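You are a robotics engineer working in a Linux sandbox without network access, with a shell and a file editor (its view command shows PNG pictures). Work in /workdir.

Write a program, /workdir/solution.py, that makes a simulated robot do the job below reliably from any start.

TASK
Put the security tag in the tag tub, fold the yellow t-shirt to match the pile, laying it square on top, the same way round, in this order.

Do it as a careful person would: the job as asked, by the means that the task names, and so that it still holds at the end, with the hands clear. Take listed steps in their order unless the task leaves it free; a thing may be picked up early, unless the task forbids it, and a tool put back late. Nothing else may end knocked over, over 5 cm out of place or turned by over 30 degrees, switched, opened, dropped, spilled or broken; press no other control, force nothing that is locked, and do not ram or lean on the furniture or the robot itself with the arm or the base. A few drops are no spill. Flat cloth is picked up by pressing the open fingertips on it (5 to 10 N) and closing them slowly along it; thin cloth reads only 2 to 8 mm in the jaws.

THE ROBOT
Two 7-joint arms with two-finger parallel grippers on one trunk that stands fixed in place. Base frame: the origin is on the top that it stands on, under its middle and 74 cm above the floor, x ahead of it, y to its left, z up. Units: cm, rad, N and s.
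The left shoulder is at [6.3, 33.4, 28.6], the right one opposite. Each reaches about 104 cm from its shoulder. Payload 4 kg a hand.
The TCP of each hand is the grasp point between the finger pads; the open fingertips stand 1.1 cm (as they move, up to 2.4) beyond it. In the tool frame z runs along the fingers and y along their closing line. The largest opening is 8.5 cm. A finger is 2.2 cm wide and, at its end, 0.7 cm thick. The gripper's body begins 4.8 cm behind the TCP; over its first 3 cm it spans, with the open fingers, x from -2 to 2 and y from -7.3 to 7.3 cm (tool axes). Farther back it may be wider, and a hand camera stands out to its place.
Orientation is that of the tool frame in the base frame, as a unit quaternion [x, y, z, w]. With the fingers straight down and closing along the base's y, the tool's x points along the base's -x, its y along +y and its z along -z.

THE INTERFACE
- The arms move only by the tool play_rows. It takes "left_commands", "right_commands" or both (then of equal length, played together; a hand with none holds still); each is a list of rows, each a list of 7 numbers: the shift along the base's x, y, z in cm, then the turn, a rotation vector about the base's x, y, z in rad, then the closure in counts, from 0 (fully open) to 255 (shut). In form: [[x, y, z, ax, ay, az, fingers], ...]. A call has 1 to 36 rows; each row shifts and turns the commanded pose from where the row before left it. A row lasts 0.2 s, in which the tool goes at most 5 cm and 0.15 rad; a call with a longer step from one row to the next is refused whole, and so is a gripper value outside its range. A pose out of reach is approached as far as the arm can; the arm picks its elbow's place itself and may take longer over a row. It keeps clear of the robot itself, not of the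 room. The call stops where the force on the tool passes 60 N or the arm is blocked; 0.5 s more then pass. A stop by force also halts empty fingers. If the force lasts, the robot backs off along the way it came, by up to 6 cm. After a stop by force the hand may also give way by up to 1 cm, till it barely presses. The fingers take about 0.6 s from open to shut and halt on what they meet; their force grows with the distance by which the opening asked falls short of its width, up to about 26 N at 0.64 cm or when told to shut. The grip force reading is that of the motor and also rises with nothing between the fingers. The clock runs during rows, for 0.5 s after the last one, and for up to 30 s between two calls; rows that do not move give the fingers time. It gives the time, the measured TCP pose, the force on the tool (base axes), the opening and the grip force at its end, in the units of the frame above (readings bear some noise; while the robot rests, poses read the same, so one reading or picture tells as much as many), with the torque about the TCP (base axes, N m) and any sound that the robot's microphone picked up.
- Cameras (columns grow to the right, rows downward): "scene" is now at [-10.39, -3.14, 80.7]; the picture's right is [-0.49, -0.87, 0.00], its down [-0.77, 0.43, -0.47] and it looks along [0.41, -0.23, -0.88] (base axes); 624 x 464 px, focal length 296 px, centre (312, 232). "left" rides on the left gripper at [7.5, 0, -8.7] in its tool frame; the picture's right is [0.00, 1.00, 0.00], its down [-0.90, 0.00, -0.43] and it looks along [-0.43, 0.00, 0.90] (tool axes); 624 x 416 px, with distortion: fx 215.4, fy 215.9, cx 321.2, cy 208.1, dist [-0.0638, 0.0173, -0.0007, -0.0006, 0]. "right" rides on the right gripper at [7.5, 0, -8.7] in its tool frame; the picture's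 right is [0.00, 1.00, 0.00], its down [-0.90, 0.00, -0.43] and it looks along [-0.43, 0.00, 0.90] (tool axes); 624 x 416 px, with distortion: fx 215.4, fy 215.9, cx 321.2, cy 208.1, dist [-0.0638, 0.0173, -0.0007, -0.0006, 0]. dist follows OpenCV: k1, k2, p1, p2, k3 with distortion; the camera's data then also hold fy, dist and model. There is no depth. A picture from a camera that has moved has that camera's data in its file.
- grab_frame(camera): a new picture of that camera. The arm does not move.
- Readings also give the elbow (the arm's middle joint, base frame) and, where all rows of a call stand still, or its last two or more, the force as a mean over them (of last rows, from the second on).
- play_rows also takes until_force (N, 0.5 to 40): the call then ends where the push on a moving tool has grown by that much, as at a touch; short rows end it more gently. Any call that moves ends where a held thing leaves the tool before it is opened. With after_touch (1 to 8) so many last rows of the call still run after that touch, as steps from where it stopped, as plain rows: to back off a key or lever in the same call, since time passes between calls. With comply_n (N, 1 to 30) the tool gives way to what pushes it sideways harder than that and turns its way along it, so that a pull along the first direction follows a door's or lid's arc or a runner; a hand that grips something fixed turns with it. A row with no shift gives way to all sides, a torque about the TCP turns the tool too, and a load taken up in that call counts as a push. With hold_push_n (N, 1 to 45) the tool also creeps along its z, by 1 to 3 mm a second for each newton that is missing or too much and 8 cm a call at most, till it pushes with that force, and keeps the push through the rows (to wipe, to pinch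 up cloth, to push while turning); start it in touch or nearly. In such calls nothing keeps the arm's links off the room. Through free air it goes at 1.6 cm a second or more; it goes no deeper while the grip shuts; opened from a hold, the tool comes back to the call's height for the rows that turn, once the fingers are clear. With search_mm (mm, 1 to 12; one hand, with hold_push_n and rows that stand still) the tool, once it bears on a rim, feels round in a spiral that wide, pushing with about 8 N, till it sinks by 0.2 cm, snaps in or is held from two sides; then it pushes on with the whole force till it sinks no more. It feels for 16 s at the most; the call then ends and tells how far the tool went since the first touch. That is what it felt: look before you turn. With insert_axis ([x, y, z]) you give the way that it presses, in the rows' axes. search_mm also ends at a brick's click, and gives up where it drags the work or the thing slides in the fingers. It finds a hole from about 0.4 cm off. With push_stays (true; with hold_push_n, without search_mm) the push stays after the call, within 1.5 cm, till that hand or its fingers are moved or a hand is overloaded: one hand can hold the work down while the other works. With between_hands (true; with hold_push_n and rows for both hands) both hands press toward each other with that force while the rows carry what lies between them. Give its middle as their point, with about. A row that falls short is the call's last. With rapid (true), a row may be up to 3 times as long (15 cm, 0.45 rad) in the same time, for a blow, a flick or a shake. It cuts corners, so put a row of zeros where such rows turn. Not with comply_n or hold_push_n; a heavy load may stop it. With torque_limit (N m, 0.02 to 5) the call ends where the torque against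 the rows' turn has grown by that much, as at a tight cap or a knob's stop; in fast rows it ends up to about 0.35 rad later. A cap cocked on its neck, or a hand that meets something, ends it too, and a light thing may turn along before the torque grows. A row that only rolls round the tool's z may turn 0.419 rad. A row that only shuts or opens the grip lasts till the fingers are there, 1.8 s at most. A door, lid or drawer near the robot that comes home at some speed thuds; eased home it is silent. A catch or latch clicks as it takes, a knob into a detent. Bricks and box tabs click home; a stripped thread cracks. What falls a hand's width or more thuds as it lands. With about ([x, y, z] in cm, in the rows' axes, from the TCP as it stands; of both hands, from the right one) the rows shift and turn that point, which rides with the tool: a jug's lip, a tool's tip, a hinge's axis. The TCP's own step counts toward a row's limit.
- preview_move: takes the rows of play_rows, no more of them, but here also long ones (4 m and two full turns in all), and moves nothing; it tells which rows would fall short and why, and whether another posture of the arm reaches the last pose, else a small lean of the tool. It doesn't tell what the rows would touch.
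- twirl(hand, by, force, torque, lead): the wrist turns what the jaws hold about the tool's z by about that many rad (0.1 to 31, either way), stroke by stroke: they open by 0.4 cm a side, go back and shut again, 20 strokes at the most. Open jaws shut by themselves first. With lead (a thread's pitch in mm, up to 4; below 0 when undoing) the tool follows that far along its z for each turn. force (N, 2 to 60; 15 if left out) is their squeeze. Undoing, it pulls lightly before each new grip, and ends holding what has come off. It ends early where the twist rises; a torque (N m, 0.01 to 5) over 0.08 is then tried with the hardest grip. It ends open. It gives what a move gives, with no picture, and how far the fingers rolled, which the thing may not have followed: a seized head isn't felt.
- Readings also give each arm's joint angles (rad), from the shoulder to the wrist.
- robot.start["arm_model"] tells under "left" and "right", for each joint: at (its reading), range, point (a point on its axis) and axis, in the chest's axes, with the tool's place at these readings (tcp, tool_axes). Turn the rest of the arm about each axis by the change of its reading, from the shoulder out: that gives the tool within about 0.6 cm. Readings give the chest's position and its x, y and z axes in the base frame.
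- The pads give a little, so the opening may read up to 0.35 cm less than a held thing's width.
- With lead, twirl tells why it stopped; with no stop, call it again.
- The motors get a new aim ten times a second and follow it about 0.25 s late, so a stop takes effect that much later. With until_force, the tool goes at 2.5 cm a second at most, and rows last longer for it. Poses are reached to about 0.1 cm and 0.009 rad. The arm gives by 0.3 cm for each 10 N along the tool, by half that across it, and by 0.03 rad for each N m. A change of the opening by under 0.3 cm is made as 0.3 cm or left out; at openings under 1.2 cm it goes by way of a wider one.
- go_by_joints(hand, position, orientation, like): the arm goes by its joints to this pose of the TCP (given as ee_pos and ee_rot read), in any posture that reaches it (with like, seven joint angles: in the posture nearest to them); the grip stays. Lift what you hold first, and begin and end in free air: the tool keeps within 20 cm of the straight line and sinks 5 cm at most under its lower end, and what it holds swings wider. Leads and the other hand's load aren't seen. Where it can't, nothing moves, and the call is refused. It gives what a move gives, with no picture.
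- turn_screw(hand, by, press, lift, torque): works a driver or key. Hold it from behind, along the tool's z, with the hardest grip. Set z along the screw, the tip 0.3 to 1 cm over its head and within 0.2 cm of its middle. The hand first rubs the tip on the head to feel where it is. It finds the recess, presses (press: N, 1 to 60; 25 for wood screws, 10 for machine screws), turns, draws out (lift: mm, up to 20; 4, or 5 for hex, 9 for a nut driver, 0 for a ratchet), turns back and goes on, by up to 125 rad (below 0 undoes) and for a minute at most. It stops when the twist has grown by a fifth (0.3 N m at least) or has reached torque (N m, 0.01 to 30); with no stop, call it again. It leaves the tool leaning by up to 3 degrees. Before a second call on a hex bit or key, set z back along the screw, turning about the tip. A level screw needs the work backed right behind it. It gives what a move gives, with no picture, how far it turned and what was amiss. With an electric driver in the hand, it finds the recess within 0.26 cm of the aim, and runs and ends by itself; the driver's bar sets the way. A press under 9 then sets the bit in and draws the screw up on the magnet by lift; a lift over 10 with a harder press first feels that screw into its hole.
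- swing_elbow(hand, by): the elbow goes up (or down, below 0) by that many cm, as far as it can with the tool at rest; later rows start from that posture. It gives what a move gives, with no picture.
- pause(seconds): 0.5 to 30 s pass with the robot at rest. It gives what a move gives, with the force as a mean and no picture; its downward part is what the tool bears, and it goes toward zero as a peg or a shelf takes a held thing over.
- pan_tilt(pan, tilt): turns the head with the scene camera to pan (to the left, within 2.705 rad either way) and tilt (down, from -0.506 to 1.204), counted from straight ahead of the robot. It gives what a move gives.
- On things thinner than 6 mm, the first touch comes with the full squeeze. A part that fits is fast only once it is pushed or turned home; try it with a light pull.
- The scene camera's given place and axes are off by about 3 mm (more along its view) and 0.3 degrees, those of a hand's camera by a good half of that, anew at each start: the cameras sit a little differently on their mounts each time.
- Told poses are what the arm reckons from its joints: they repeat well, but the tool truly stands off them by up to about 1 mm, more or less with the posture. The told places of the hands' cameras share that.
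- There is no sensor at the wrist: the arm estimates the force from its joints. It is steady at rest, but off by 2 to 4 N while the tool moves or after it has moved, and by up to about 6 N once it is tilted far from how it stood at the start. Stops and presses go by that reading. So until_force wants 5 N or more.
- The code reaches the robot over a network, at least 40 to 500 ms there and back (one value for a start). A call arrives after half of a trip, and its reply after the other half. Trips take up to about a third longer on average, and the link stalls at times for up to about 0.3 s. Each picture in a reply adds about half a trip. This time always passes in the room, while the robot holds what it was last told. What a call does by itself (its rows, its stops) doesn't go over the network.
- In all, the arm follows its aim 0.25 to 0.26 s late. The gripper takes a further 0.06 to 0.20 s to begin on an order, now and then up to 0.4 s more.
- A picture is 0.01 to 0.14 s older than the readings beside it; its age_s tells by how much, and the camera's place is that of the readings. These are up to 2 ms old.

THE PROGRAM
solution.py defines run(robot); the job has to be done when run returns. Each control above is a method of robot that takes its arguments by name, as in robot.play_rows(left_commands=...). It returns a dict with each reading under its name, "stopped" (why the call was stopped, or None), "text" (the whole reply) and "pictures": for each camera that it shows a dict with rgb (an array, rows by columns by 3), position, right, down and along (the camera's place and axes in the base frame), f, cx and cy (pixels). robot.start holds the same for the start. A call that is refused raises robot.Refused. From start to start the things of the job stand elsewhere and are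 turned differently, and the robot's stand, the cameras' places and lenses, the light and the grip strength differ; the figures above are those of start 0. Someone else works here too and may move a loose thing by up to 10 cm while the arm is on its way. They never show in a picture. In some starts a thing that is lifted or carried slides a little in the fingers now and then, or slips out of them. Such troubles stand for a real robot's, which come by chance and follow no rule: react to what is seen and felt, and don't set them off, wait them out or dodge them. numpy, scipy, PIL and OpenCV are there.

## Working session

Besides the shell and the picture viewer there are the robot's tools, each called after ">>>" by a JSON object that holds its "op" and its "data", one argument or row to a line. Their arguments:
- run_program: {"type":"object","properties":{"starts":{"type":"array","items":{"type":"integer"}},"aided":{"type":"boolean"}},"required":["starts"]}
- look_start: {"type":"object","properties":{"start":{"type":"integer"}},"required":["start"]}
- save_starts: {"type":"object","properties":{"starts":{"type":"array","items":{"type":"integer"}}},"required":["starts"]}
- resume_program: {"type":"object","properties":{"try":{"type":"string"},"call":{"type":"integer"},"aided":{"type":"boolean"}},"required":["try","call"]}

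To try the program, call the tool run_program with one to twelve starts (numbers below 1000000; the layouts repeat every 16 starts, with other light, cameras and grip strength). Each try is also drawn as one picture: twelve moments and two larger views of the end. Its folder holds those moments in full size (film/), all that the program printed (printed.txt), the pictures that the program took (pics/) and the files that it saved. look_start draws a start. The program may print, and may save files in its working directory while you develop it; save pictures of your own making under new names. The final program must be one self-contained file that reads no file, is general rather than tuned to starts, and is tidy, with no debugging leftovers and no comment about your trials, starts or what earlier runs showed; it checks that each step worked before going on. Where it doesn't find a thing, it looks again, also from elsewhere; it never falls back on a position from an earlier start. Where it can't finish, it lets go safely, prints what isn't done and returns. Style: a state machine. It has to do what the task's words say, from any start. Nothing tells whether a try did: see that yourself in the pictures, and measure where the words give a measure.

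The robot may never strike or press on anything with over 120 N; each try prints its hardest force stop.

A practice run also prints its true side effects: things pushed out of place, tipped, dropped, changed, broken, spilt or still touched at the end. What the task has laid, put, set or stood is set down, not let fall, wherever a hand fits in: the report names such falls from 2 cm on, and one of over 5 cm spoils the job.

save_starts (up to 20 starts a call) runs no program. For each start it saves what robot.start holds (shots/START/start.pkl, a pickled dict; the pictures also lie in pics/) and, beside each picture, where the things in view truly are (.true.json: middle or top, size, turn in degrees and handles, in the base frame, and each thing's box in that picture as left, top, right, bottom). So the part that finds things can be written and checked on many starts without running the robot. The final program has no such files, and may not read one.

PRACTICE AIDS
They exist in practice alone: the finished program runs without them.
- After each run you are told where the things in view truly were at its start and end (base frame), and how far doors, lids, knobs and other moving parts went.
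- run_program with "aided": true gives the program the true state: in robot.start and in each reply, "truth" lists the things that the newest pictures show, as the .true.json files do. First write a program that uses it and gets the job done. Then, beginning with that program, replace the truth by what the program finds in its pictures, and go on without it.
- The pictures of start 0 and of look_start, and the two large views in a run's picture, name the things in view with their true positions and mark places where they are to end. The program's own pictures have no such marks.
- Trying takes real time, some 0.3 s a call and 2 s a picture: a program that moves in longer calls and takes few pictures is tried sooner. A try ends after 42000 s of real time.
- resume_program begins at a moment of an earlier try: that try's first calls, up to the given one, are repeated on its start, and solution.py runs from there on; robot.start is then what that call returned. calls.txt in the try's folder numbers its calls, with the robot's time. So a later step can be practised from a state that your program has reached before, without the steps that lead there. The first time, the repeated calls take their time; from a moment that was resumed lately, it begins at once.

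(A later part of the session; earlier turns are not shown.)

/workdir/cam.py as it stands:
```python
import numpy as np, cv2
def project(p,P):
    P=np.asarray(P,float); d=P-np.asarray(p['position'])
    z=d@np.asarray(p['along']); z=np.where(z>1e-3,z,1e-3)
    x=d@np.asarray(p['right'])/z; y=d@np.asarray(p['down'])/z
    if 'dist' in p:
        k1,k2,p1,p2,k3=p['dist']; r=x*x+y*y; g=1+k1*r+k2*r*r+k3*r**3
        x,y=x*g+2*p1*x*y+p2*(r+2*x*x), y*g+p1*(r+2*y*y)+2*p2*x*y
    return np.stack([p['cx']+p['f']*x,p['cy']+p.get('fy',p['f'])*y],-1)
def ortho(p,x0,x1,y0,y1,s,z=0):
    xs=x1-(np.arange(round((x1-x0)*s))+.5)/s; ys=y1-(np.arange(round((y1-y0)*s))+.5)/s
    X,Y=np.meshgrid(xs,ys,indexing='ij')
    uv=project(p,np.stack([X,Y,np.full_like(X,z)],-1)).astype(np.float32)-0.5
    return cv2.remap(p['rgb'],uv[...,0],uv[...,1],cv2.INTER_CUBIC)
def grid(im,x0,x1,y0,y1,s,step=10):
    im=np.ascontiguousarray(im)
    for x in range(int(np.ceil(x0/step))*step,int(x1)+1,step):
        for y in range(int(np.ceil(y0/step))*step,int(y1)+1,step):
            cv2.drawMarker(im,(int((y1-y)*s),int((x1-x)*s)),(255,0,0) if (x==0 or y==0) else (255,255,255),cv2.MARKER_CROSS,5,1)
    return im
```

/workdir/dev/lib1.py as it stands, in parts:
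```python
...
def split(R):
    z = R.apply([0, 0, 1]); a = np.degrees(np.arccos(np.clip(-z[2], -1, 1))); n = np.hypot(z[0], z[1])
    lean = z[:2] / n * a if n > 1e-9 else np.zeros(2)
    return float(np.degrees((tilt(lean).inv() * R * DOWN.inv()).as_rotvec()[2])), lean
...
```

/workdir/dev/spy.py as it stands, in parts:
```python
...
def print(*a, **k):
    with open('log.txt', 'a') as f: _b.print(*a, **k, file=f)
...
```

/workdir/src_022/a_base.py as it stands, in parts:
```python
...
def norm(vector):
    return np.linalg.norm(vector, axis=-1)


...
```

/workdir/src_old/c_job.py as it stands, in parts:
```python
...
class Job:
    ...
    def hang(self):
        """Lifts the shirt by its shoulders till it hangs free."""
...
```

>>> {"op": "run_program", "data": {
  "starts": [336,337,338,339,340,342,343,344,345,346,347,351],
  "aided": true
}}

```text
start 336: the program ran to its end; ended at 441 s after 145 calls; force stops 0; side effects: kid pile was pushed out of place; kid tee is still touched; picture: runs/024_start336/film.png
truly, at the start (base frame, cm): security tag middle [39.6, -46.8, 1.1], turned 13.0 degrees; tag tub top [27.6, -39.1, 0.4], turned 2.0 degrees; yellow t-shirt middle [16.6, -12.3, 2.8], its own corners (two of the hem, then the upper outer ends) [[12.3, -5.8, 0.2], [20.6, -10.8, 0.1], [9.4, -17.2, 0.1], [11.8, -13.2, 3.6]], the middle of its top edge [12.6, -14.2, 2.9], 22% lying open; tag tub middle [27.6, -39.1, 2.5], turned 2.0 degrees
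truly, at the end (base frame, cm): security tag middle [27.3, -39.1, 1.5], turned 4.0 degrees; tag tub top [27.6, -39.1, 0.4], turned 2.0 degrees; yellow t-shirt middle [22.8, -1.0, 1.4], its own corners (two of the hem, then the upper outer ends) [[32.2, -16.3, 1.1], [20.4, -19.1, 2.0], [25.8, -8.1, 0.5], [28.7, 18.2, 1.6]], the middle of its top edge [21.6, 10.0, 2.9], 37% lying open; folded yellow t-shirt middle [26.5, 32.3, 1.0], turned 82.0 degrees; folded yellow t-shirt middle [27.3, 31.5, 5.2], turned 83.0 degrees; folded yellow t-shirt middle [27.1, 32.6, 3.1], turned 85.0 degrees; tag tub middle [27.6, -39.1, 2.5], turned 2.0 degrees

start 337: the program ran to its end; ended at 116 s after 66 calls; force stops 0; side effects: kid tee on the floor; picture: runs/024_start337/film.png
truly, at the start (base frame, cm): security tag middle [22.1, -16.5, 1.1], turned 68.0 degrees; tag tub top [22.4, -28.5, 0.4], turned 173.0 degrees; yellow t-shirt middle [19.4, 19.7, 2.8], its own corners (two of the hem, then the upper outer ends) [[16.0, 26.7, 0.2], [23.6, 20.7, 0.1], [11.6, 15.8, 0.1], [14.5, 19.4, 3.7]], the middle of its top edge [15.2, 18.3, 2.9], 22% lying open; tag tub middle [22.4, -28.5, 2.5], turned 173.0 degrees
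truly, at the end (base frame, cm): security tag middle [22.4, -28.6, 1.5], turned 82.0 degrees; tag tub top [22.4, -28.5, 0.4], turned 173.0 degrees; yellow t-shirt middle [47.2, 61.7, -72.6], its own corners (two of the hem, then the upper outer ends) [[50.5, 79.3, -73.8], [56.2, 56.3, -73.9], [54.9, 39.4, -73.3], [41.8, 78.5, -72.4]], the middle of its top edge [43.1, 53.8, -73.1], 39% lying open; folded yellow t-shirt middle [9.9, 51.8, 5.2], turned 75.0 degrees; folded yellow t-shirt middle [9.8, 53.0, 3.1], turned 76.0 degrees; folded yellow t-shirt middle [9.2, 52.4, 1.0], turned 73.0 degrees; tag tub middle [22.4, -28.5, 2.5], turned 173.0 degrees

start 338: the program ran to its end; ended at 393 s after 129 calls; force stops 0; side effects: none; picture: runs/024_start338/film.png
truly, at the start (base frame, cm): security tag middle [2.0, 23.0, 1.1], turned -79.0 degrees; tag tub top [19.3, 26.7, 0.4], turned 119.0 degrees; yellow t-shirt middle [26.5, -10.7, 2.8], its own corners (two of the hem, then the upper outer ends) [[30.4, -17.5, 0.2], [22.5, -12.0, 0.1], [34.0, -6.3, 0.1], [31.5, -10.1, 3.6]], the middle of its top edge [30.6, -9.1, 2.9], 22% lying open; tag tub middle [19.3, 26.7, 2.5], turned 119.0 degrees
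truly, at the end (base frame, cm): security tag middle [21.3, 27.5, 1.5], turned -105.0 degrees; tag tub top [19.3, 26.7, 0.4], turned 119.0 degrees; yellow t-shirt middle [28.4, 10.9, 3.0], its own corners (two of the hem, then the upper outer ends) [[31.3, 5.5, 0.2], [33.0, 9.5, 0.2], [35.1, 4.2, 0.8], [26.4, 19.0, 0.1]], the middle of its top edge [20.3, 4.4, 1.0], 19% lying open; folded yellow t-shirt middle [25.8, -51.8, 5.2], turned -104.0 degrees; folded yellow t-shirt middle [25.9, -53.1, 3.1], turned -103.0 degrees; folded yellow t-shirt middle [26.6, -52.4, 1.0], turned -106.0 degrees

start 339: the program ran to its end; ended at 463 s after 147 calls; force stops 0; side effects: kid tee is still touched; picture: runs/024_start339/film.png
truly, at the start (base frame, cm): security tag middle [4.6, 13.2, 1.1], turned -14.0 degrees; tag tub top [17.8, 21.0, 0.4], turned 15.0 degrees; yellow t-shirt middle [17.9, -10.0, 2.8], its own corners (two of the hem, then the upper outer ends) [[22.6, -16.3, 0.2], [14.0, -11.8, 0.1], [24.8, -4.7, 0.1], [22.7, -8.8, 3.7]], the middle of its top edge [21.8, -7.9, 2.9], 22% lying open; tag tub middle [17.8, 21.0, 2.5], turned 15.0 degrees
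truly, at the end (base frame, cm): security tag middle [17.8, 20.8, 1.5], turned -121.0 degrees; tag tub top [17.8, 21.1, 0.4], turned 15.0 degrees; yellow t-shirt middle [38.0, -8.0, 1.1], its own corners (two of the hem, then the upper outer ends) [[31.5, 7.0, 1.9], [31.3, -22.5, 2.8], [35.6, -25.9, 0.6], [33.6, 6.0, 1.1]], the middle of its top edge [27.5, -6.0, 0.8], 41% lying open; tag tub middle [17.8, 21.1, 2.5], turned 15.0 degrees; folded yellow t-shirt middle [21.3, -52.0, 5.2], turned -97.0 degrees; folded yellow t-shirt middle [22.1, -52.9, 1.0], turned -99.0 degrees; folded yellow t-shirt middle [21.5, -53.2, 3.1], turned -96.0 degrees

start 340: the program ran to its end; ended at 471 s after 146 calls; force stops 0; side effects: kid tee is still touched; picture: runs/024_start340/film.png
truly, at the start (base frame, cm): security tag middle [1.0, 10.7, 1.1], turned 146.0 degrees; tag tub top [19.9, 19.1, 0.4], turned -90.0 degrees; yellow t-shirt middle [18.9, -13.2, 2.8], its own corners (two of the hem, then the upper outer ends) [[24.8, -18.2, 0.2], [15.5, -15.8, 0.1], [24.4, -6.4, 0.1], [23.3, -10.9, 3.6]], the middle of its top edge [22.2, -10.2, 2.9], 22% lying open; tag tub middle [19.9, 19.1, 2.5], turned -90.0 degrees
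truly, at the end (base frame, cm): security tag middle [19.7, 18.9, 1.5], turned -48.0 degrees; tag tub top [19.7, 19.2, 0.4], turned -90.0 degrees; yellow t-shirt middle [30.4, 3.4, 2.3], its own corners (two of the hem, then the upper outer ends) [[33.6, 0.0, 1.1], [33.9, 15.1, 1.8], [30.7, 12.7, 0.1], [28.1, -15.5, 0.6]], the middle of its top edge [32.8, 2.3, 0.8], 22% lying open; tag tub middle [19.7, 19.2, 2.5], turned -90.0 degrees

start 342: the program ran to its end; ended at 589 s after 202 calls; force stops 0; side effects: none; picture: runs/024_start342/film.png
truly, at the start (base frame, cm): security tag middle [26.7, -7.2, 1.1], turned -71.0 degrees; tag tub top [10.1, -19.1, 0.4], turned 90.0 degrees; yellow t-shirt middle [12.0, 15.5, 2.8], its own corners (two of the hem, then the upper outer ends) [[8.3, 22.3, 0.2], [16.0, 16.7, 0.1], [4.4, 11.2, 0.1], [7.0, 15.0, 3.7]], the middle of its top edge [7.8, 13.9, 2.9], 22% lying open
truly, at the end (base frame, cm): security tag middle [9.8, -19.2, 1.5], turned -135.0 degrees; tag tub top [10.1, -19.1, 0.4], turned 90.0 degrees; yellow t-shirt middle [19.3, 51.6, 7.8], its own corners (two of the hem, then the upper outer ends) [[10.8, 49.8, 6.7], [12.3, 50.1, 6.5], [15.9, 47.8, 6.3], [16.0, 55.5, 7.8]], the middle of its top edge [6.7, 54.0, 6.5], 27% lying open; folded yellow t-shirt middle [18.2, 51.8, 5.2], turned 86.0 degrees; folded yellow t-shirt middle [17.8, 52.5, 3.1], turned 87.0 degrees; folded yellow t-shirt middle [17.5, 52.6, 1.0], turned 87.0 degrees

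start 343: the program ran to its end; ended at 424 s after 146 calls; force stops 0; side effects: kid tee is still touched; picture: runs/024_start343/film.png
truly, at the start (base frame, cm): security tag middle [30.9, -24.5, 1.1], turned 162.0 degrees; tag tub top [15.1, -19.1, 0.4], turned 90.0 degrees; yellow t-shirt middle [21.7, 7.5, 2.8], its own corners (two of the hem, then the upper outer ends) [[15.4, 12.0, 0.2], [24.9, 10.4, 0.1], [16.8, 0.3, 0.1], [17.5, 4.9, 3.7]], the middle of its top edge [18.7, 4.3, 2.9], 22% lying open
truly, at the end (base frame, cm): security tag middle [14.7, -19.2, 1.5], turned 90.0 degrees; tag tub top [15.1, -19.1, 0.4], turned 90.0 degrees; yellow t-shirt middle [21.2, 11.3, 1.9], its own corners (two of the hem, then the upper outer ends) [[27.3, 5.1, 0.2], [22.9, -9.3, 0.2], [25.5, 15.7, 0.4], [19.7, 25.5, 0.9]], the middle of its top edge [21.9, 21.0, 2.4], 25% lying open; tag tub middle [15.1, -19.1, 2.5], turned 90.0 degrees; folded yellow t-shirt middle [22.3, 63.5, 5.2], turned 103.0 degrees; folded yellow t-shirt middle [21.7, 63.7, 3.1], turned 104.0 degrees; folded yellow t-shirt middle [21.3, 62.8, 1.0], turned 102.0 degrees

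start 344: the program ran to its end; ended at 212 s after 77 calls; force stops 0; side effects: kid tee on the floor; picture: runs/024_start344/film.png
truly, at the start (base frame, cm): security tag middle [34.2, -12.5, 1.1], turned 76.0 degrees; tag tub top [10.1, -19.1, 0.4], turned 90.0 degrees; yellow t-shirt middle [16.7, 14.2, 2.8], its own corners (two of the hem, then the upper outer ends) [[10.8, 19.2, 0.2], [20.1, 16.7, 0.1], [11.1, 7.5, 0.1], [12.3, 11.9, 3.6]], the middle of its top edge [13.4, 11.2, 2.9], 22% lying open
truly, at the end (base frame, cm): security tag middle [9.7, -19.2, 1.5], turned -177.0 degrees; tag tub top [10.1, -19.1, 0.4], turned 90.0 degrees; yellow t-shirt middle [38.7, 12.3, -72.0], its own corners (two of the hem, then the upper outer ends) [[39.8, 21.3, -73.8], [37.4, 3.7, -73.8], [30.9, 13.7, -72.9], [47.1, 24.2, -72.5]], the middle of its top edge [35.5, 15.3, -69.2], 25% lying open; folded yellow t-shirt middle [17.0, 57.6, 5.2], turned 81.0 degrees; folded yellow t-shirt middle [16.8, 58.9, 3.1], turned 82.0 degrees; folded yellow t-shirt middle [16.2, 58.5, 1.0], turned 79.0 degrees

start 345: the program ran to its end; ended at 585 s after 210 calls; force stops 0; side effects: none; picture: runs/024_start345/film.png
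truly, at the start (base frame, cm): security tag middle [4.2, 21.3, 1.1], turned -131.0 degrees; tag tub top [19.9, 19.1, 0.4], turned -90.0 degrees; yellow t-shirt middle [13.7, -13.4, 2.8], its own corners (two of the hem, then the upper outer ends) [[18.9, -19.2, 0.2], [10.0, -15.5, 0.1], [20.1, -7.5, 0.1], [18.4, -11.7, 3.6]], the middle of its top edge [17.4, -10.9, 2.9], 22% lying open; tag tub middle [19.9, 19.1, 2.5], turned -90.0 degrees
truly, at the end (base frame, cm): security tag middle [19.9, 19.2, 1.5], turned -41.0 degrees; tag tub top [19.9, 19.2, 0.4], turned -90.0 degrees; yellow t-shirt middle [23.9, -62.1, 7.8], its own corners (two of the hem, then the upper outer ends) [[32.8, -59.4, 7.1], [31.7, -60.3, 6.6], [25.1, -59.3, 6.3], [27.7, -65.2, 7.3]], the middle of its top edge [34.4, -61.7, 6.7], 25% lying open; folded yellow t-shirt middle [24.5, -62.6, 5.2], turned -78.0 degrees; folded yellow t-shirt middle [25.1, -62.3, 3.1], turned -78.0 degrees; folded yellow t-shirt middle [24.8, -61.5, 1.0], turned -79.0 degrees

start 346: the program ran to its end; ended at 450 s after 149 calls; force stops 0; side effects: kid pile was pushed out of place; kid tee is still touched; picture: runs/024_start346/film.png
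truly, at the start (base frame, cm): security tag middle [36.3, -48.3, 1.1], turned -69.0 degrees; tag tub top [24.7, -52.8, 0.4], turned -5.0 degrees; yellow t-shirt middle [24.9, -24.7, 2.8], its own corners (two of the hem, then the upper outer ends) [[21.9, -17.5, 0.2], [29.1, -23.9, 0.1], [16.9, -28.2, 0.1], [19.9, -24.7, 3.7]], the middle of its top edge [20.6, -25.9, 2.9], 22% lying open; tag tub middle [24.7, -52.8, 2.5], turned -5.0 degrees; folded yellow t-shirt middle [25.7, 10.6, 5.2], turned 87.0 degrees; folded yellow t-shirt middle [25.3, 11.4, 3.1], turned 89.0 degrees; folded yellow t-shirt middle [24.8, 11.0, 1.0], turned 86.0 degrees
truly, at the end (base frame, cm): security tag middle [24.9, -53.1, 1.5], turned -48.0 degrees; tag tub top [24.7, -52.8, 0.4], turned -5.0 degrees; yellow t-shirt middle [27.5, 11.2, 38.0], its own corners (two of the hem, then the upper outer ends) [[29.6, 7.6, 25.6], [25.8, 6.6, 19.1], [21.9, 15.1, 24.0], [31.2, 10.3, 43.9]], the middle of its top edge [33.9, 18.0, 42.9], 14% lying open; folded yellow t-shirt middle [26.6, 31.4, 5.2], turned 85.0 degrees; folded yellow t-shirt middle [26.3, 32.4, 3.1], turned 86.0 degrees; scrap tray middle [17.1, 74.9, 2.0], turned 90.0 degrees; folded yellow t-shirt middle [25.8, 32.2, 1.0], turned 84.0 degrees

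start 347: the program ran to its end; ended at 440 s after 150 calls; force stops 0; side effects: kid tee is still touched; picture: runs/024_start347/film.png
truly, at the start (base frame, cm): security tag middle [3.1, 19.9, 1.1], turned -150.0 degrees; tag tub top [19.9, 19.1, 0.4], turned -90.0 degrees; yellow t-shirt middle [21.3, -10.3, 2.8], its own corners (two of the hem, then the upper outer ends) [[27.8, -14.5, 0.2], [18.3, -13.3, 0.1], [26.0, -2.9, 0.1], [25.4, -7.5, 3.7]], the middle of its top edge [24.2, -6.9, 2.9], 22% lying open; tag tub middle [19.9, 19.1, 2.5], turned -90.0 degrees
truly, at the end (base frame, cm): security tag middle [19.3, 19.1, 1.5], turned -45.0 degrees; tag tub top [19.9, 19.1, 0.4], turned -90.0 degrees; yellow t-shirt middle [31.3, -22.4, 17.8], its own corners (two of the hem, then the upper outer ends) [[32.2, -28.8, 11.6], [29.2, -25.7, 0.2], [30.0, -13.3, 0.7], [35.2, -22.8, 43.1]], the middle of its top edge [36.2, -22.8, 20.0], 12% lying open

start 351: the program ran to its end; ended at 496 s after 167 calls; force stops 0; side effects: kid pile was pushed out of place; kid tee is still touched; picture: runs/024_start351/film.png
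truly, at the start (base frame, cm): security tag middle [39.4, -14.6, 1.1], turned -66.0 degrees; tag tub top [28.0, -18.5, 0.4], turned -168.0 degrees; yellow t-shirt middle [18.4, 10.8, 2.8], its own corners (two of the hem, then the upper outer ends) [[13.7, 17.0, 0.2], [22.3, 12.6, 0.1], [11.5, 5.5, 0.1], [13.6, 9.6, 3.7]], the middle of its top edge [14.5, 8.6, 2.9], 22% lying open; tag tub middle [28.0, -18.5, 2.5], turned -168.0 degrees
truly, at the end (base frame, cm): security tag middle [27.7, -18.5, 1.5], turned -78.0 degrees; tag tub top [28.0, -18.5, 0.4], turned -168.0 degrees; yellow t-shirt middle [30.9, 20.2, 37.7], its own corners (two of the hem, then the upper outer ends) [[30.7, 25.2, 34.4], [26.3, 19.3, 22.5], [32.2, 18.9, 20.4], [25.1, 16.1, 35.2]], the middle of its top edge [38.1, 23.6, 34.4], 12% lying open; folded yellow t-shirt middle [31.6, 42.7, 5.2], turned 72.0 degrees; folded yellow t-shirt middle [31.6, 43.5, 3.1], turned 73.0 degrees; folded yellow t-shirt middle [31.3, 43.3, 1.0], turned 73.0 degrees
```

```bash
cd /workdir; cat > flow.sh <<'E'
#!/bin/bash
for d in $(ls -d runs/$1_*); do echo "--- ${d#*start} $(grep -v "^#\|^      \|^PARAMS" $d/log.txt | sed 's/^== //' | cut -c1-110 | tr '\n' ';' | sed 's/survey;take_tag;place_tag;check_tag;plan_lane;//; s/take_sleeve;trail;take_other_sleeve;spread/[STO]/g; s/trail;take_other_sleeve;spread/[TO]/g; s/take_corners/C/g; s/[a-z_]*: forced slip;//g; s/FORCED FAIL;forced/FF/g; s/lay_halved;check_halved/halve/g; s/halved: length[^;]*;//g' | cut -c1-${2:-700})"; done
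E
chmod +x flow.sh; ./flow.sh 024
```

```text
--- 336 take_sleeve;trail;FORCED SLIP left;regather;take_sleeve;trail;take_other_sleeve;change_ends;take_sleeve;trail;take_other_sleeve;change_ends;take_sleeve;trail;take_other_sleeve;change_ends;take_sleeve;trail;take_other_sleeve;change_ends;[STO];C;take_sleeve;trail;take_other_sleeve;change_ends;[STO];C;take_sleeve;trail;take_other_sleeve;change_ends;[STO];C;open_out;open_out: stopped in row 4 (right hand): the force on the tool changed by as much as was asked; the commanded ;regather;[TO];C;open_out;STOPPED;
--- 337 take_sleeve;trail;take_other_sleeve;change_ends;take_sleeve;take_sleeve: the shirt is not to be seen;take_sleeve;take_sleeve: the shirt is not to be seen;take_sleeve;take_sleeve: the shirt is not to be seen;take_sleeve;take_sleeve: the shirt is not to be seen;take_sleeve;take_sleeve: the shirt is not to be seen;take_sleeve;take_sleeve: the shirt is not to be seen;take_sleeve;take_sleeve: the shirt is not to be seen;take_sleeve;take_sleeve: the shirt is not to be seen;take_sleeve;take_sleeve: the shirt is not to be seen;take_sleeve;take_sleeve: the shirt is not to be seen;take_sleeve;take_sleeve: the shirt is not to be seen;take_sleeve;take_sleeve: the shirt is not to be seen;take_sleeve;take
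--- 338 survey;take_tag;take_sleeve;trail;FORCED SLIP right;regather;take_sleeve;take_sleeve;take_sleeve;take_sleeve;take_sleeve;take_sleeve;take_sleeve;take_sleeve;take_sleeve;take_sleeve;take_sleeve;take_sleeve;take_sleeve;take_sleeve;take_sleeve;take_sleeve;take_sleeve;take_sleeve;take_sleeve;take_sleeve: no success in 20 tries;return_pile;finish;Not done: the shirt does not lie neatly folded on the pile.;
--- 339 [STO];C;lay_flat;FORCED SLIP right;regather;going by the joints, since a hand stopped 43.1 cm short;[TO];C;[STO];C;[STO];C;[STO];C;open_out;open_out: stopped in row 3 (right hand): the force on the tool changed by as much as was asked; the commanded ;regather;[TO];C;[STO];C;take_sleeve;trail;take_other_sleeve;change_ends;[STO];C;lay_flat;STOPPED;
--- 340 [STO];C;lay_flat;FORCED SLIP left right;regather;going by the joints, since a hand stopped 40.4 cm short;[STO];C;open_out;open_out: stopped in row 2 (left hand): the force on the tool changed by as much as was asked; the commanded p;regather;[TO];C;lay_flat;take_waist;halve;FF;C;open_out;C;lay_flat;take_waist;the hem does not lie on the collar;C;open_out;open_out: stopped in row 5 (left hand): the force on the tool changed by as much as was asked; the commanded p;regather;trail;take_other_sleeve;change_ends;[STO];C;take_sleeve;trail;take_other_sleeve;change_ends;take_sleeve;trail;STOPPED;
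--- 342 take_sleeve;trail;take_other_sleeve;change_ends;[STO];FORCED SLIP left;regather;[TO];C;[STO];C;lay_flat;take_waist;lay_halved;FORCED SLIP right;regather;[TO];C;open_out;open_out: stopped in row 2 (right hand): the force on the tool changed by as much as was asked; the commanded ;regather;[TO];C;open_out;C;open_out;open_out: stopped in row 2 (right hand): the force on the tool changed by as much as was asked; the commanded ;regather;[TO];C;lay_flat;take_waist;halve;fetch_pile;take_side;lay_on_pile;inspect;return_pile;finish;
--- 343 [STO];C;lay_flat;FORCED SLIP left;put_back;C;lay_flat;FORCED SLIP right;regather;[TO];C;open_out;open_out: stopped in row 2 (right hand): the force on the tool changed by as much as was asked; the commanded ;regather;[TO];C;lay_flat;take_waist;the hem does not lie on the collar;C;open_out;open_out: stopped in row 3 (left hand): the force on the tool changed by as much as was asked; the commanded p;regather;[TO];C;take_sleeve;trail;take_other_sleeve;change_ends;take_sleeve;trail;take_other_sleeve;change_ends;take_sleeve;trail;take_other_sleeve;change_ends;[STO];C;take_sleeve;trail;STOPPED;
--- 344 take_sleeve;trail;FORCED SLIP left;regather;take_sleeve;trail;going on from where the hands are, since the controller broke the call off; the robot may have moved;take_other_sleeve;change_ends;[STO];C;[STO];C;open_out;open_out: stopped in row 2 (right hand): the force on the tool changed by as much as was asked; the commanded ;regather;going by the joints, since stopped in row 7 (right hand): the held thing left the tool; the commanded pose is ;trail;trail: the shirt slipped;regather;take_off;CRASH Traceback (most recent call last):;  File "solution.py", line 1497, in spied;    try: job.run();  File "solution.py", line 748, in run;    state =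 getattr(self, state)();  File "solution.py", line
--- 345 [STO];C;lay_flat;take_waist;FF;C;open_out;C;take_sleeve;trail;take_other_sleeve;change_ends;[STO];C;lay_flat;take_waist;halve;fetch_pile;take_side;lay_on_pile;FORCED SLIP left;regather;trail;take_other_sleeve;change_ends;take_sleeve;trail;take_other_sleeve;change_ends;take_sleeve;trail;take_other_sleeve;change_ends;[STO];C;lay_flat;take_waist;halve;fetch_pile;take_side;lay_on_pile;inspect;return_pile;finish;
--- 346 take_sleeve;trail;take_other_sleeve;change_ends;[STO];C;[STO];C;lay_flat;take_waist;halve;FF;C;open_out;C;lay_flat;take_waist;halve;fetch_pile;take_side;lay_on_pile;FORCED SLIP left;regather;trail;take_other_sleeve;change_ends;take_sleeve;trail;take_other_sleeve;change_ends;[STO];C;take_sleeve;trail;STOPPED;
--- 347 [STO];FORCED SLIP left right;regather;take_sleeve;trail;take_other_sleeve;change_ends;take_sleeve;trail;take_other_sleeve;change_ends;[STO];C;[STO];C;open_out;open_out: stopped in row 2 (left hand): the force on the tool changed by as much as was asked; the commanded p;regather;[TO];C;take_sleeve;trail;take_other_sleeve;change_ends;take_sleeve;trail;take_other_sleeve;change_ends;[STO];C;lay_flat;FORCED SLIP left;regather;[TO];C;open_out;open_out: stopped in row 2 (left hand): the force on the tool changed by as much as was asked; the commanded p;regather;trail;STOPPED;
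--- 351 [STO];C;lay_flat;take_waist;halve;the shirt is not neatly halved;C;open_out;open_out: stopped in row 4 (left hand): the force on the tool changed by as much as was asked; the commanded p;regather;[TO];C;lay_flat;take_waist;halve;the shirt is not neatly halved;C;open_out;C;lay_flat;take_waist;halve;fetch_pile;take_side;lay_on_pile;inspect;FORCED FAIL;take_off;trail;take_other_sleeve;change_ends;take_sleeve;trail;take_other_sleeve;change_ends;take_sleeve;trail;STOPPED;
```

```bash
cd /workdir; python stage.py 024 take_sleeve:0,take_other_sleeve:0,take_sleeve:1 6 320 36 0.8 337 342 346 339 343 351; for s in 337 342 346 343; do grep -A8 -m1 "^== take_sleeve" runs/024_start$s/log.txt | grep "^#" | sed 's/ q\[[^]]*\]//g' | cut -c1-120; echo; done; grep -A8 -m1 "^== take_sleeve" runs/019_start321/log.txt | grep "^#" | sed 's/ q\[[^]]*\]//g' | cut -c1-120
```

```text
#19 t=None real=2 grab_frame scene
#20 t=49.8 real=10   l [10.8,14.0,15.0] 221 [0,12] F2 w4.92 n18
#21 t=53.6 real=256   l [10.9,13.9,0.3] 221 [0,12] F2 w0.32 n13
#22 t=58.4 real=400   l [30.0,-12.7,49.5] 190 [6,-10] F1 w0.28 n20
#23 t=61.9 real=269   l [30.0,17.3,22.6] 190 [0,0] F1 w0.28 n14

#19 t=None real=4 grab_frame scene
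#20 t=49.2 real=13   l [3.0,8.7,15.0] 195 [-28,-2] F3 w4.91 n18
#21 t=54.1 real=310   l [3.0,8.8,0.7] 195 [-28,-2] F3 w0.39 n13
#22 t=57.8 real=293   l [29.6,-3.0,48.8] 160 [-1,0] F2 w0.39 n19 ERR0.9

#26 t=None real=3 grab_frame scene
#27 t=63.6 real=17   l [15.8,-30.4,14.9] 220 [-14,-12] F2 w5.12 n24
#28 t=67.1 real=219   l [16.0,-30.5,0.5] 220 [-14,-12] F3 w0.61 n13
#29 t=71.5 real=346   l [30.1,-15.1,49.4] 190 [8,-12] F3 w0.32 n18
#30 t=75.9 real=327   l [30.0,14.8,22.4] 190 [0,0] F3 w0.32 n14

#19 t=None real=2 grab_frame scene
#20 t=48.2 real=11   l [17.0,-2.1,15.0] 221 [0,0] F1 w4.88 n19
#21 t=51.4 real=210   l [17.0,-2.2,0.3] 222 [0,0] F5 w0.32 n13
#22 t=54.6 real=247   l [29.7,-3.5,48.9] 161 [0,0] F2 w0.32 n18 ERR0.8

#19 t=None real=2 grab_frame scene
#20 t=51.5 real=8   l [10.6,13.7,15.0] 220 [2,12] F1 w4.87 n18
#21 t=55.7 real=102   l [10.5,13.5,0.4] 220 [2,12] F1 w0.25 n13
#22 t=60.7 real=189   l [30.0,-12.6,49.6] 190 [6,-10] F2 w0.25 n20
#23 t=64.4 real=140   l [30.0,17.3,22.6] 190 [0,0] F2 w0.25 n14
```

View /workdir/v/m.png

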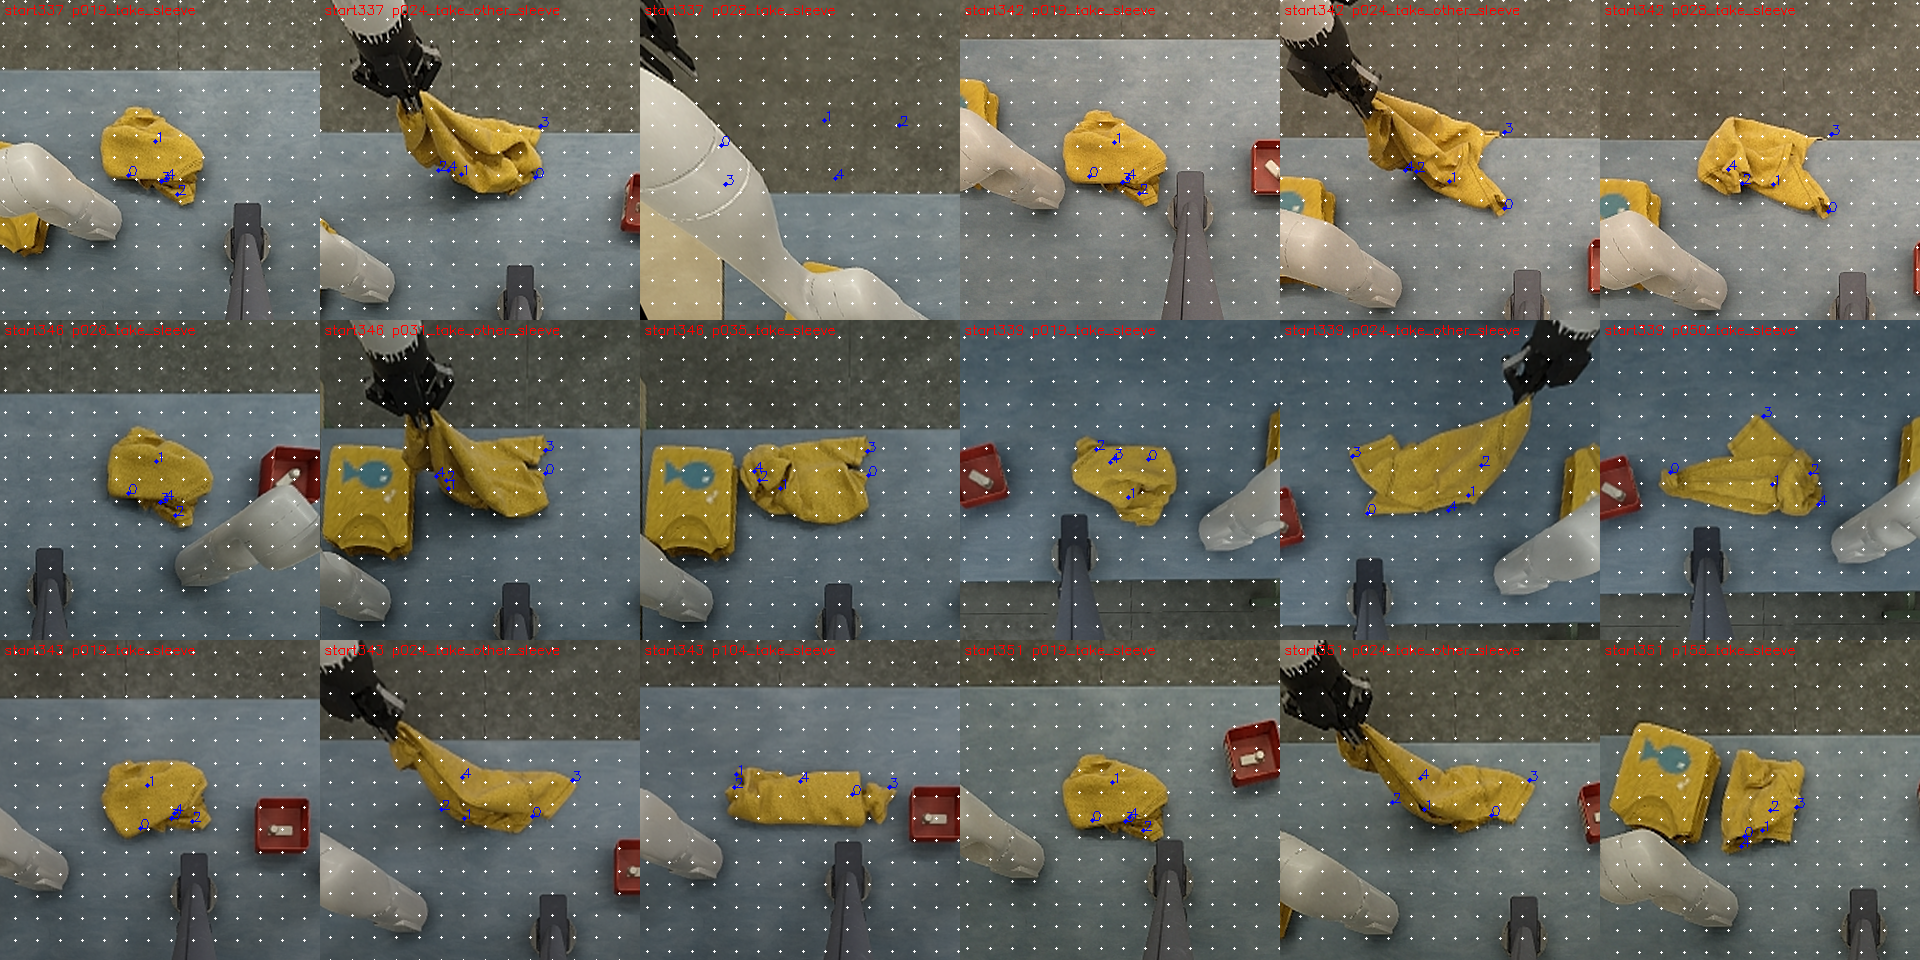

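```bash
cd /workdir; cat > held.py <<'E'
import re,glob,sys,numpy as np,ast,pickle
for run in sys.argv[1:]:
  for d in sorted(glob.glob(f'runs/{run}_*'),key=lambda d:int(d.split('start')[1])):
    L=open(d+'/log.txt').read().split('\n'); i=L.index('== take_sleeve') if '== take_sleeve' in L else None
    if i is None: continue
    calls=[];sh=None;pre=None
    for l in L[:i]:
        m=re.search(r'shirt hem (\[\[.*?\]\]) slv (\[\[.*?\]\]) neck (\[.*?\])',l)
        if m: pre=np.array(ast.literal_eval(m[1])+ast.literal_eval(m[2])+[ast.literal_eval(m[3])])
    for l in L[i+1:i+16]:
        m=re.search(r' [lr] (\[.*?\]) (\d+) (\[.*?\]) F(\d+) w([\d.]+)',l)
        if l.startswith('#') and m: calls.append([np.array(ast.literal_eval(m[1])),int(m[2]),float(m[5]),None,m[3]])
        m=re.search(r'shirt hem (\[\[.*?\]\]) slv (\[\[.*?\]\]) neck (\[.*?\])',l)
        if m and calls and calls[-1][3] is None: calls[-1][3]=np.array(ast.literal_eval(m[1])+ast.literal_eval(m[2])+[ast.literal_eval(m[3])])
    pin=next(c for c in calls if c[0][2]<2); hang=next((c for c in calls if c[0][2]>45),None)
    if hang is None or hang[3] is None or pre is None: print(d,'-'); continue
    u=pre[2,:2]-pre[1,:2]; u/=np.linalg.norm(u); v=np.array([-u[1],u[0]]); r=pin[0][:2]-pre[2,:2]
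    yaw=(pin[1]-np.degrees(np.arctan2(u[1],u[0]))+90)%180-90
    print(run,d[14:].ljust(4),f'pinch {r@u:5.1f} {r@v:5.1f} yaw {yaw:4.0f} lean {pin[4]:9s} w {pin[2]:.2f} {hang[2]:.2f} below hand:',np.round(hang[0][2]-hang[3][:,2]).astype(int))
E
python held.py 017 019 022 024
```

```text
017 0    pinch   1.9   1.3 yaw    6 lean [-10,-6]  w 0.33 0.33 below hand: [40 24  0 40 19]
017 1    pinch   1.6   1.3 yaw   18 lean [0,12]    w 0.36 0.32 below hand: [41 25  2 41 21]
017 2    pinch   1.9   1.6 yaw    9 lean [0,0]     w 0.32 0.32 below hand: [42 25  1 42 21]
017 4    pinch   1.9   1.1 yaw   13 lean [0,0]     w 0.35 0.35 below hand: [42 25  1 42 21]
017 5    pinch   1.3   1.6 yaw  -12 lean [0,0]     w 0.35 0.35 below hand: [41 24  1 41 21]
017 7    pinch   1.5   1.7 yaw   -8 lean [0,0]     w 0.39 0.39 below hand: [41 25  2 41 22]
017 9    pinch   1.5   1.0 yaw   12 lean [0,0]     w 0.37 0.37 below hand: [41 24  0 40 20]
017 11   pinch   2.0   1.7 yaw   14 lean [0,0]     w 0.19 0.19 below hand: [41 24  2 41 21]
017 12   pinch   1.4   1.3 yaw  -10 lean [0,0]     w 0.47 0.47 below hand: [42 25  0 41 21]
017 13   pinch   1.6   1.8 yaw   -8 lean [-2,-2]   w 0.32 0.27 below hand: [41 24  2 41 21]
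017 14   pinch   1.7   1.1 yaw   10 lean [0,0]     w 0.44 0.40 below hand: [42 25  0 42 21]
017 15   pinch   1.9   1.6 yaw   19 lean [-8,-8]   w 0.33 0.33 below hand: [40 24  0 40 20]
019 320  pinch   1.8   1.4 yaw    7 lean [-10,-8]  w 0.43 0.35 below hand: [40 24  0 39 19]
019 321  pinch   1.9   1.7 yaw   18 lean [2,12]    w 0.25 0.25 below hand: [42 25  3 42 22]
019 322  pinch   2.3   1.4 yaw   10 lean [0,0]     w 0.19 0.19 below hand: [42 25  3 42 22]
019 323  pinch   1.8   1.0 yaw    9 lean [0,0]     w 0.40 0.36 below hand: [42 25  0 42 21]
019 324  pinch   1.6   1.5 yaw   12 lean [0,0]     w 0.36 0.36 below hand: [41 25  0 41 20]
019 325  pinch   1.6   1.1 yaw   -9 lean [-2,-2]   w 0.41 0.41 below hand: [41 25  0 41 20]
019 327  pinch   1.4   1.8 yaw    5 lean [-4,-6]   w 0.36 0.36 below hand: [40 24  0 39 20]
019 329  pinch   2.0   1.4 yaw   13 lean [0,0]     w 0.25 0.25 below hand: [42 25  1 42 21]
019 331  pinch   1.6   1.3 yaw   14 lean [0,0]     w 0.31 0.28 below hand: [41 24  0 41 20]
019 333  pinch   1.7   1.7 yaw   -7 lean [-4,-4]   w 0.53 0.48 below hand: [41 25  2 42 22]
019 334  pinch   1.9   1.3 yaw   11 lean [0,0]     w 0.41 0.41 below hand: [42 25  0 42 21]
019 335  pinch   2.0   1.6 yaw   19 lean [-8,-8]   w 0.30 0.30 below hand: [40 24  1 40 20]
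022 320  pinch   1.7   1.4 yaw    6 lean [-10,-8]  w 0.43 0.41 below hand: [40 24 -1 40 19]
022 321  pinch   1.9   1.9 yaw   21 lean [0,12]    w 0.25 0.25 below hand: [41 25  3 41 22]
022 322  pinch   2.1   1.4 yaw   11 lean [0,0]     w 0.19 0.19 below hand: [42 25  2 42 22]
022 323  pinch   1.7   1.1 yaw   10 lean [0,0]     w 0.36 0.32 below hand: [41 25  0 41 20]
022 324  pinch   1.6   1.5 yaw   12 lean [0,0]     w 0.40 0.36 below hand: [42 24  0 41 21]
022 325  pinch   1.8   1.4 yaw   -9 lean [-2,-2]   w 0.41 0.36 below hand: [40 24  0 40 20]
022 327  pinch   1.5   1.8 yaw  -10 lean [0,0]     w 0.36 0.36 below hand: [42 25  1 42 22]
022 329  pinch   2.0   1.5 yaw   13 lean [0,0]     w 0.36 0.36 below hand: [41 24  1 41 21]
022 331  pinch   1.7   1.2 yaw   13 lean [0,0]     w 0.31 0.28 below hand: [41 24  0 41 20]
022 333  pinch   1.6   1.8 yaw   -8 lean [-2,-2]   w 0.56 0.36 below hand: [41 24  2 41 21]
022 334  pinch   1.8   1.4 yaw   11 lean [0,0]     w 0.43 0.41 below hand: [42 25  0 42 21]
022 335  pinch   1.9   1.6 yaw   18 lean [-8,-8]   w 0.33 0.30 below hand: [40 23  0 39 19]
024 336  pinch   1.9   1.9 yaw    6 lean [-10,-6]  w 0.40 0.40 below hand: [40 24  0 40 20]
024 337  pinch   1.4   1.5 yaw   19 lean [0,12]    w 0.32 0.28 below hand: [40 24  1 40 21]
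024 338  pinch   2.0   1.3 yaw   10 lean [0,0]     w 0.28 0.28 below hand: [42 25  0 42 21]
024 339  pinch   2.3   1.5 yaw   13 lean [0,0]     w 0.20 0.20 below hand: [42 24  4 42 22]
024 340  pinch   1.5   1.2 yaw   12 lean [0,0]     w 0.39 0.36 below hand: [42 25  0 41 20]
024 342  pinch   2.3   1.6 yaw  -10 lean [-28,-2]  w 0.39 0.39 below hand: [41 24  0 41 21]
024 343  pinch   1.8   1.7 yaw   -9 lean [0,0]     w 0.32 0.32 below hand: [42 25  2 41 22]
024 344  pinch   1.5   1.2 yaw    5 lean [-6,-4]   w 0.39 0.36 below hand: [40 24  0 40 20]
024 345  pinch   1.8   1.5 yaw   13 lean [0,0]     w 0.44 0.39 below hand: [41 25  0 41 21]
024 346  pinch   1.6   1.9 yaw   21 lean [-14,-12] w 0.61 0.32 below hand: [39 20  0 38 18]
024 347  pinch   1.3   1.5 yaw   13 lean [0,0]     w 0.41 0.36 below hand: [40 24  0 40 20]
024 351  pinch   2.2   1.8 yaw   19 lean [-8,-8]   w 0.24 0.24 below hand: [41 25  1 41 21]
```

```bash
cd /workdir; ls; ls runs | tail -15; wc -l src/*.py; cat mk.sh
```

```text
cam.py
chest.py
crop.py
dev
flow.sh
hangv.py
held.py
meas.py
mk.sh
mont.py
ov.py
pics
plan.py
pushes.py
runs
seqv.py
shots
solution.py
src
src_019
src_022
src_old
stage.py
start0
sur
v
var.py
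022_start333
022_start334
022_start335
024_start336
024_start337
024_start338
024_start339
024_start340
024_start342
024_start343
024_start344
024_start345
024_start346
024_start347
024_start351
  384 src/a_base.py
  308 src/b_see.py
  746 src/c_job.py
 1438 total
#!/bin/bash
cd /workdir
cat src/a_base.py src/b_see.py src/c_job.py > solution.py
if [ -n "$1" ]; then cat dev/spy.py dev/$1.py >> solution.py; fi
```

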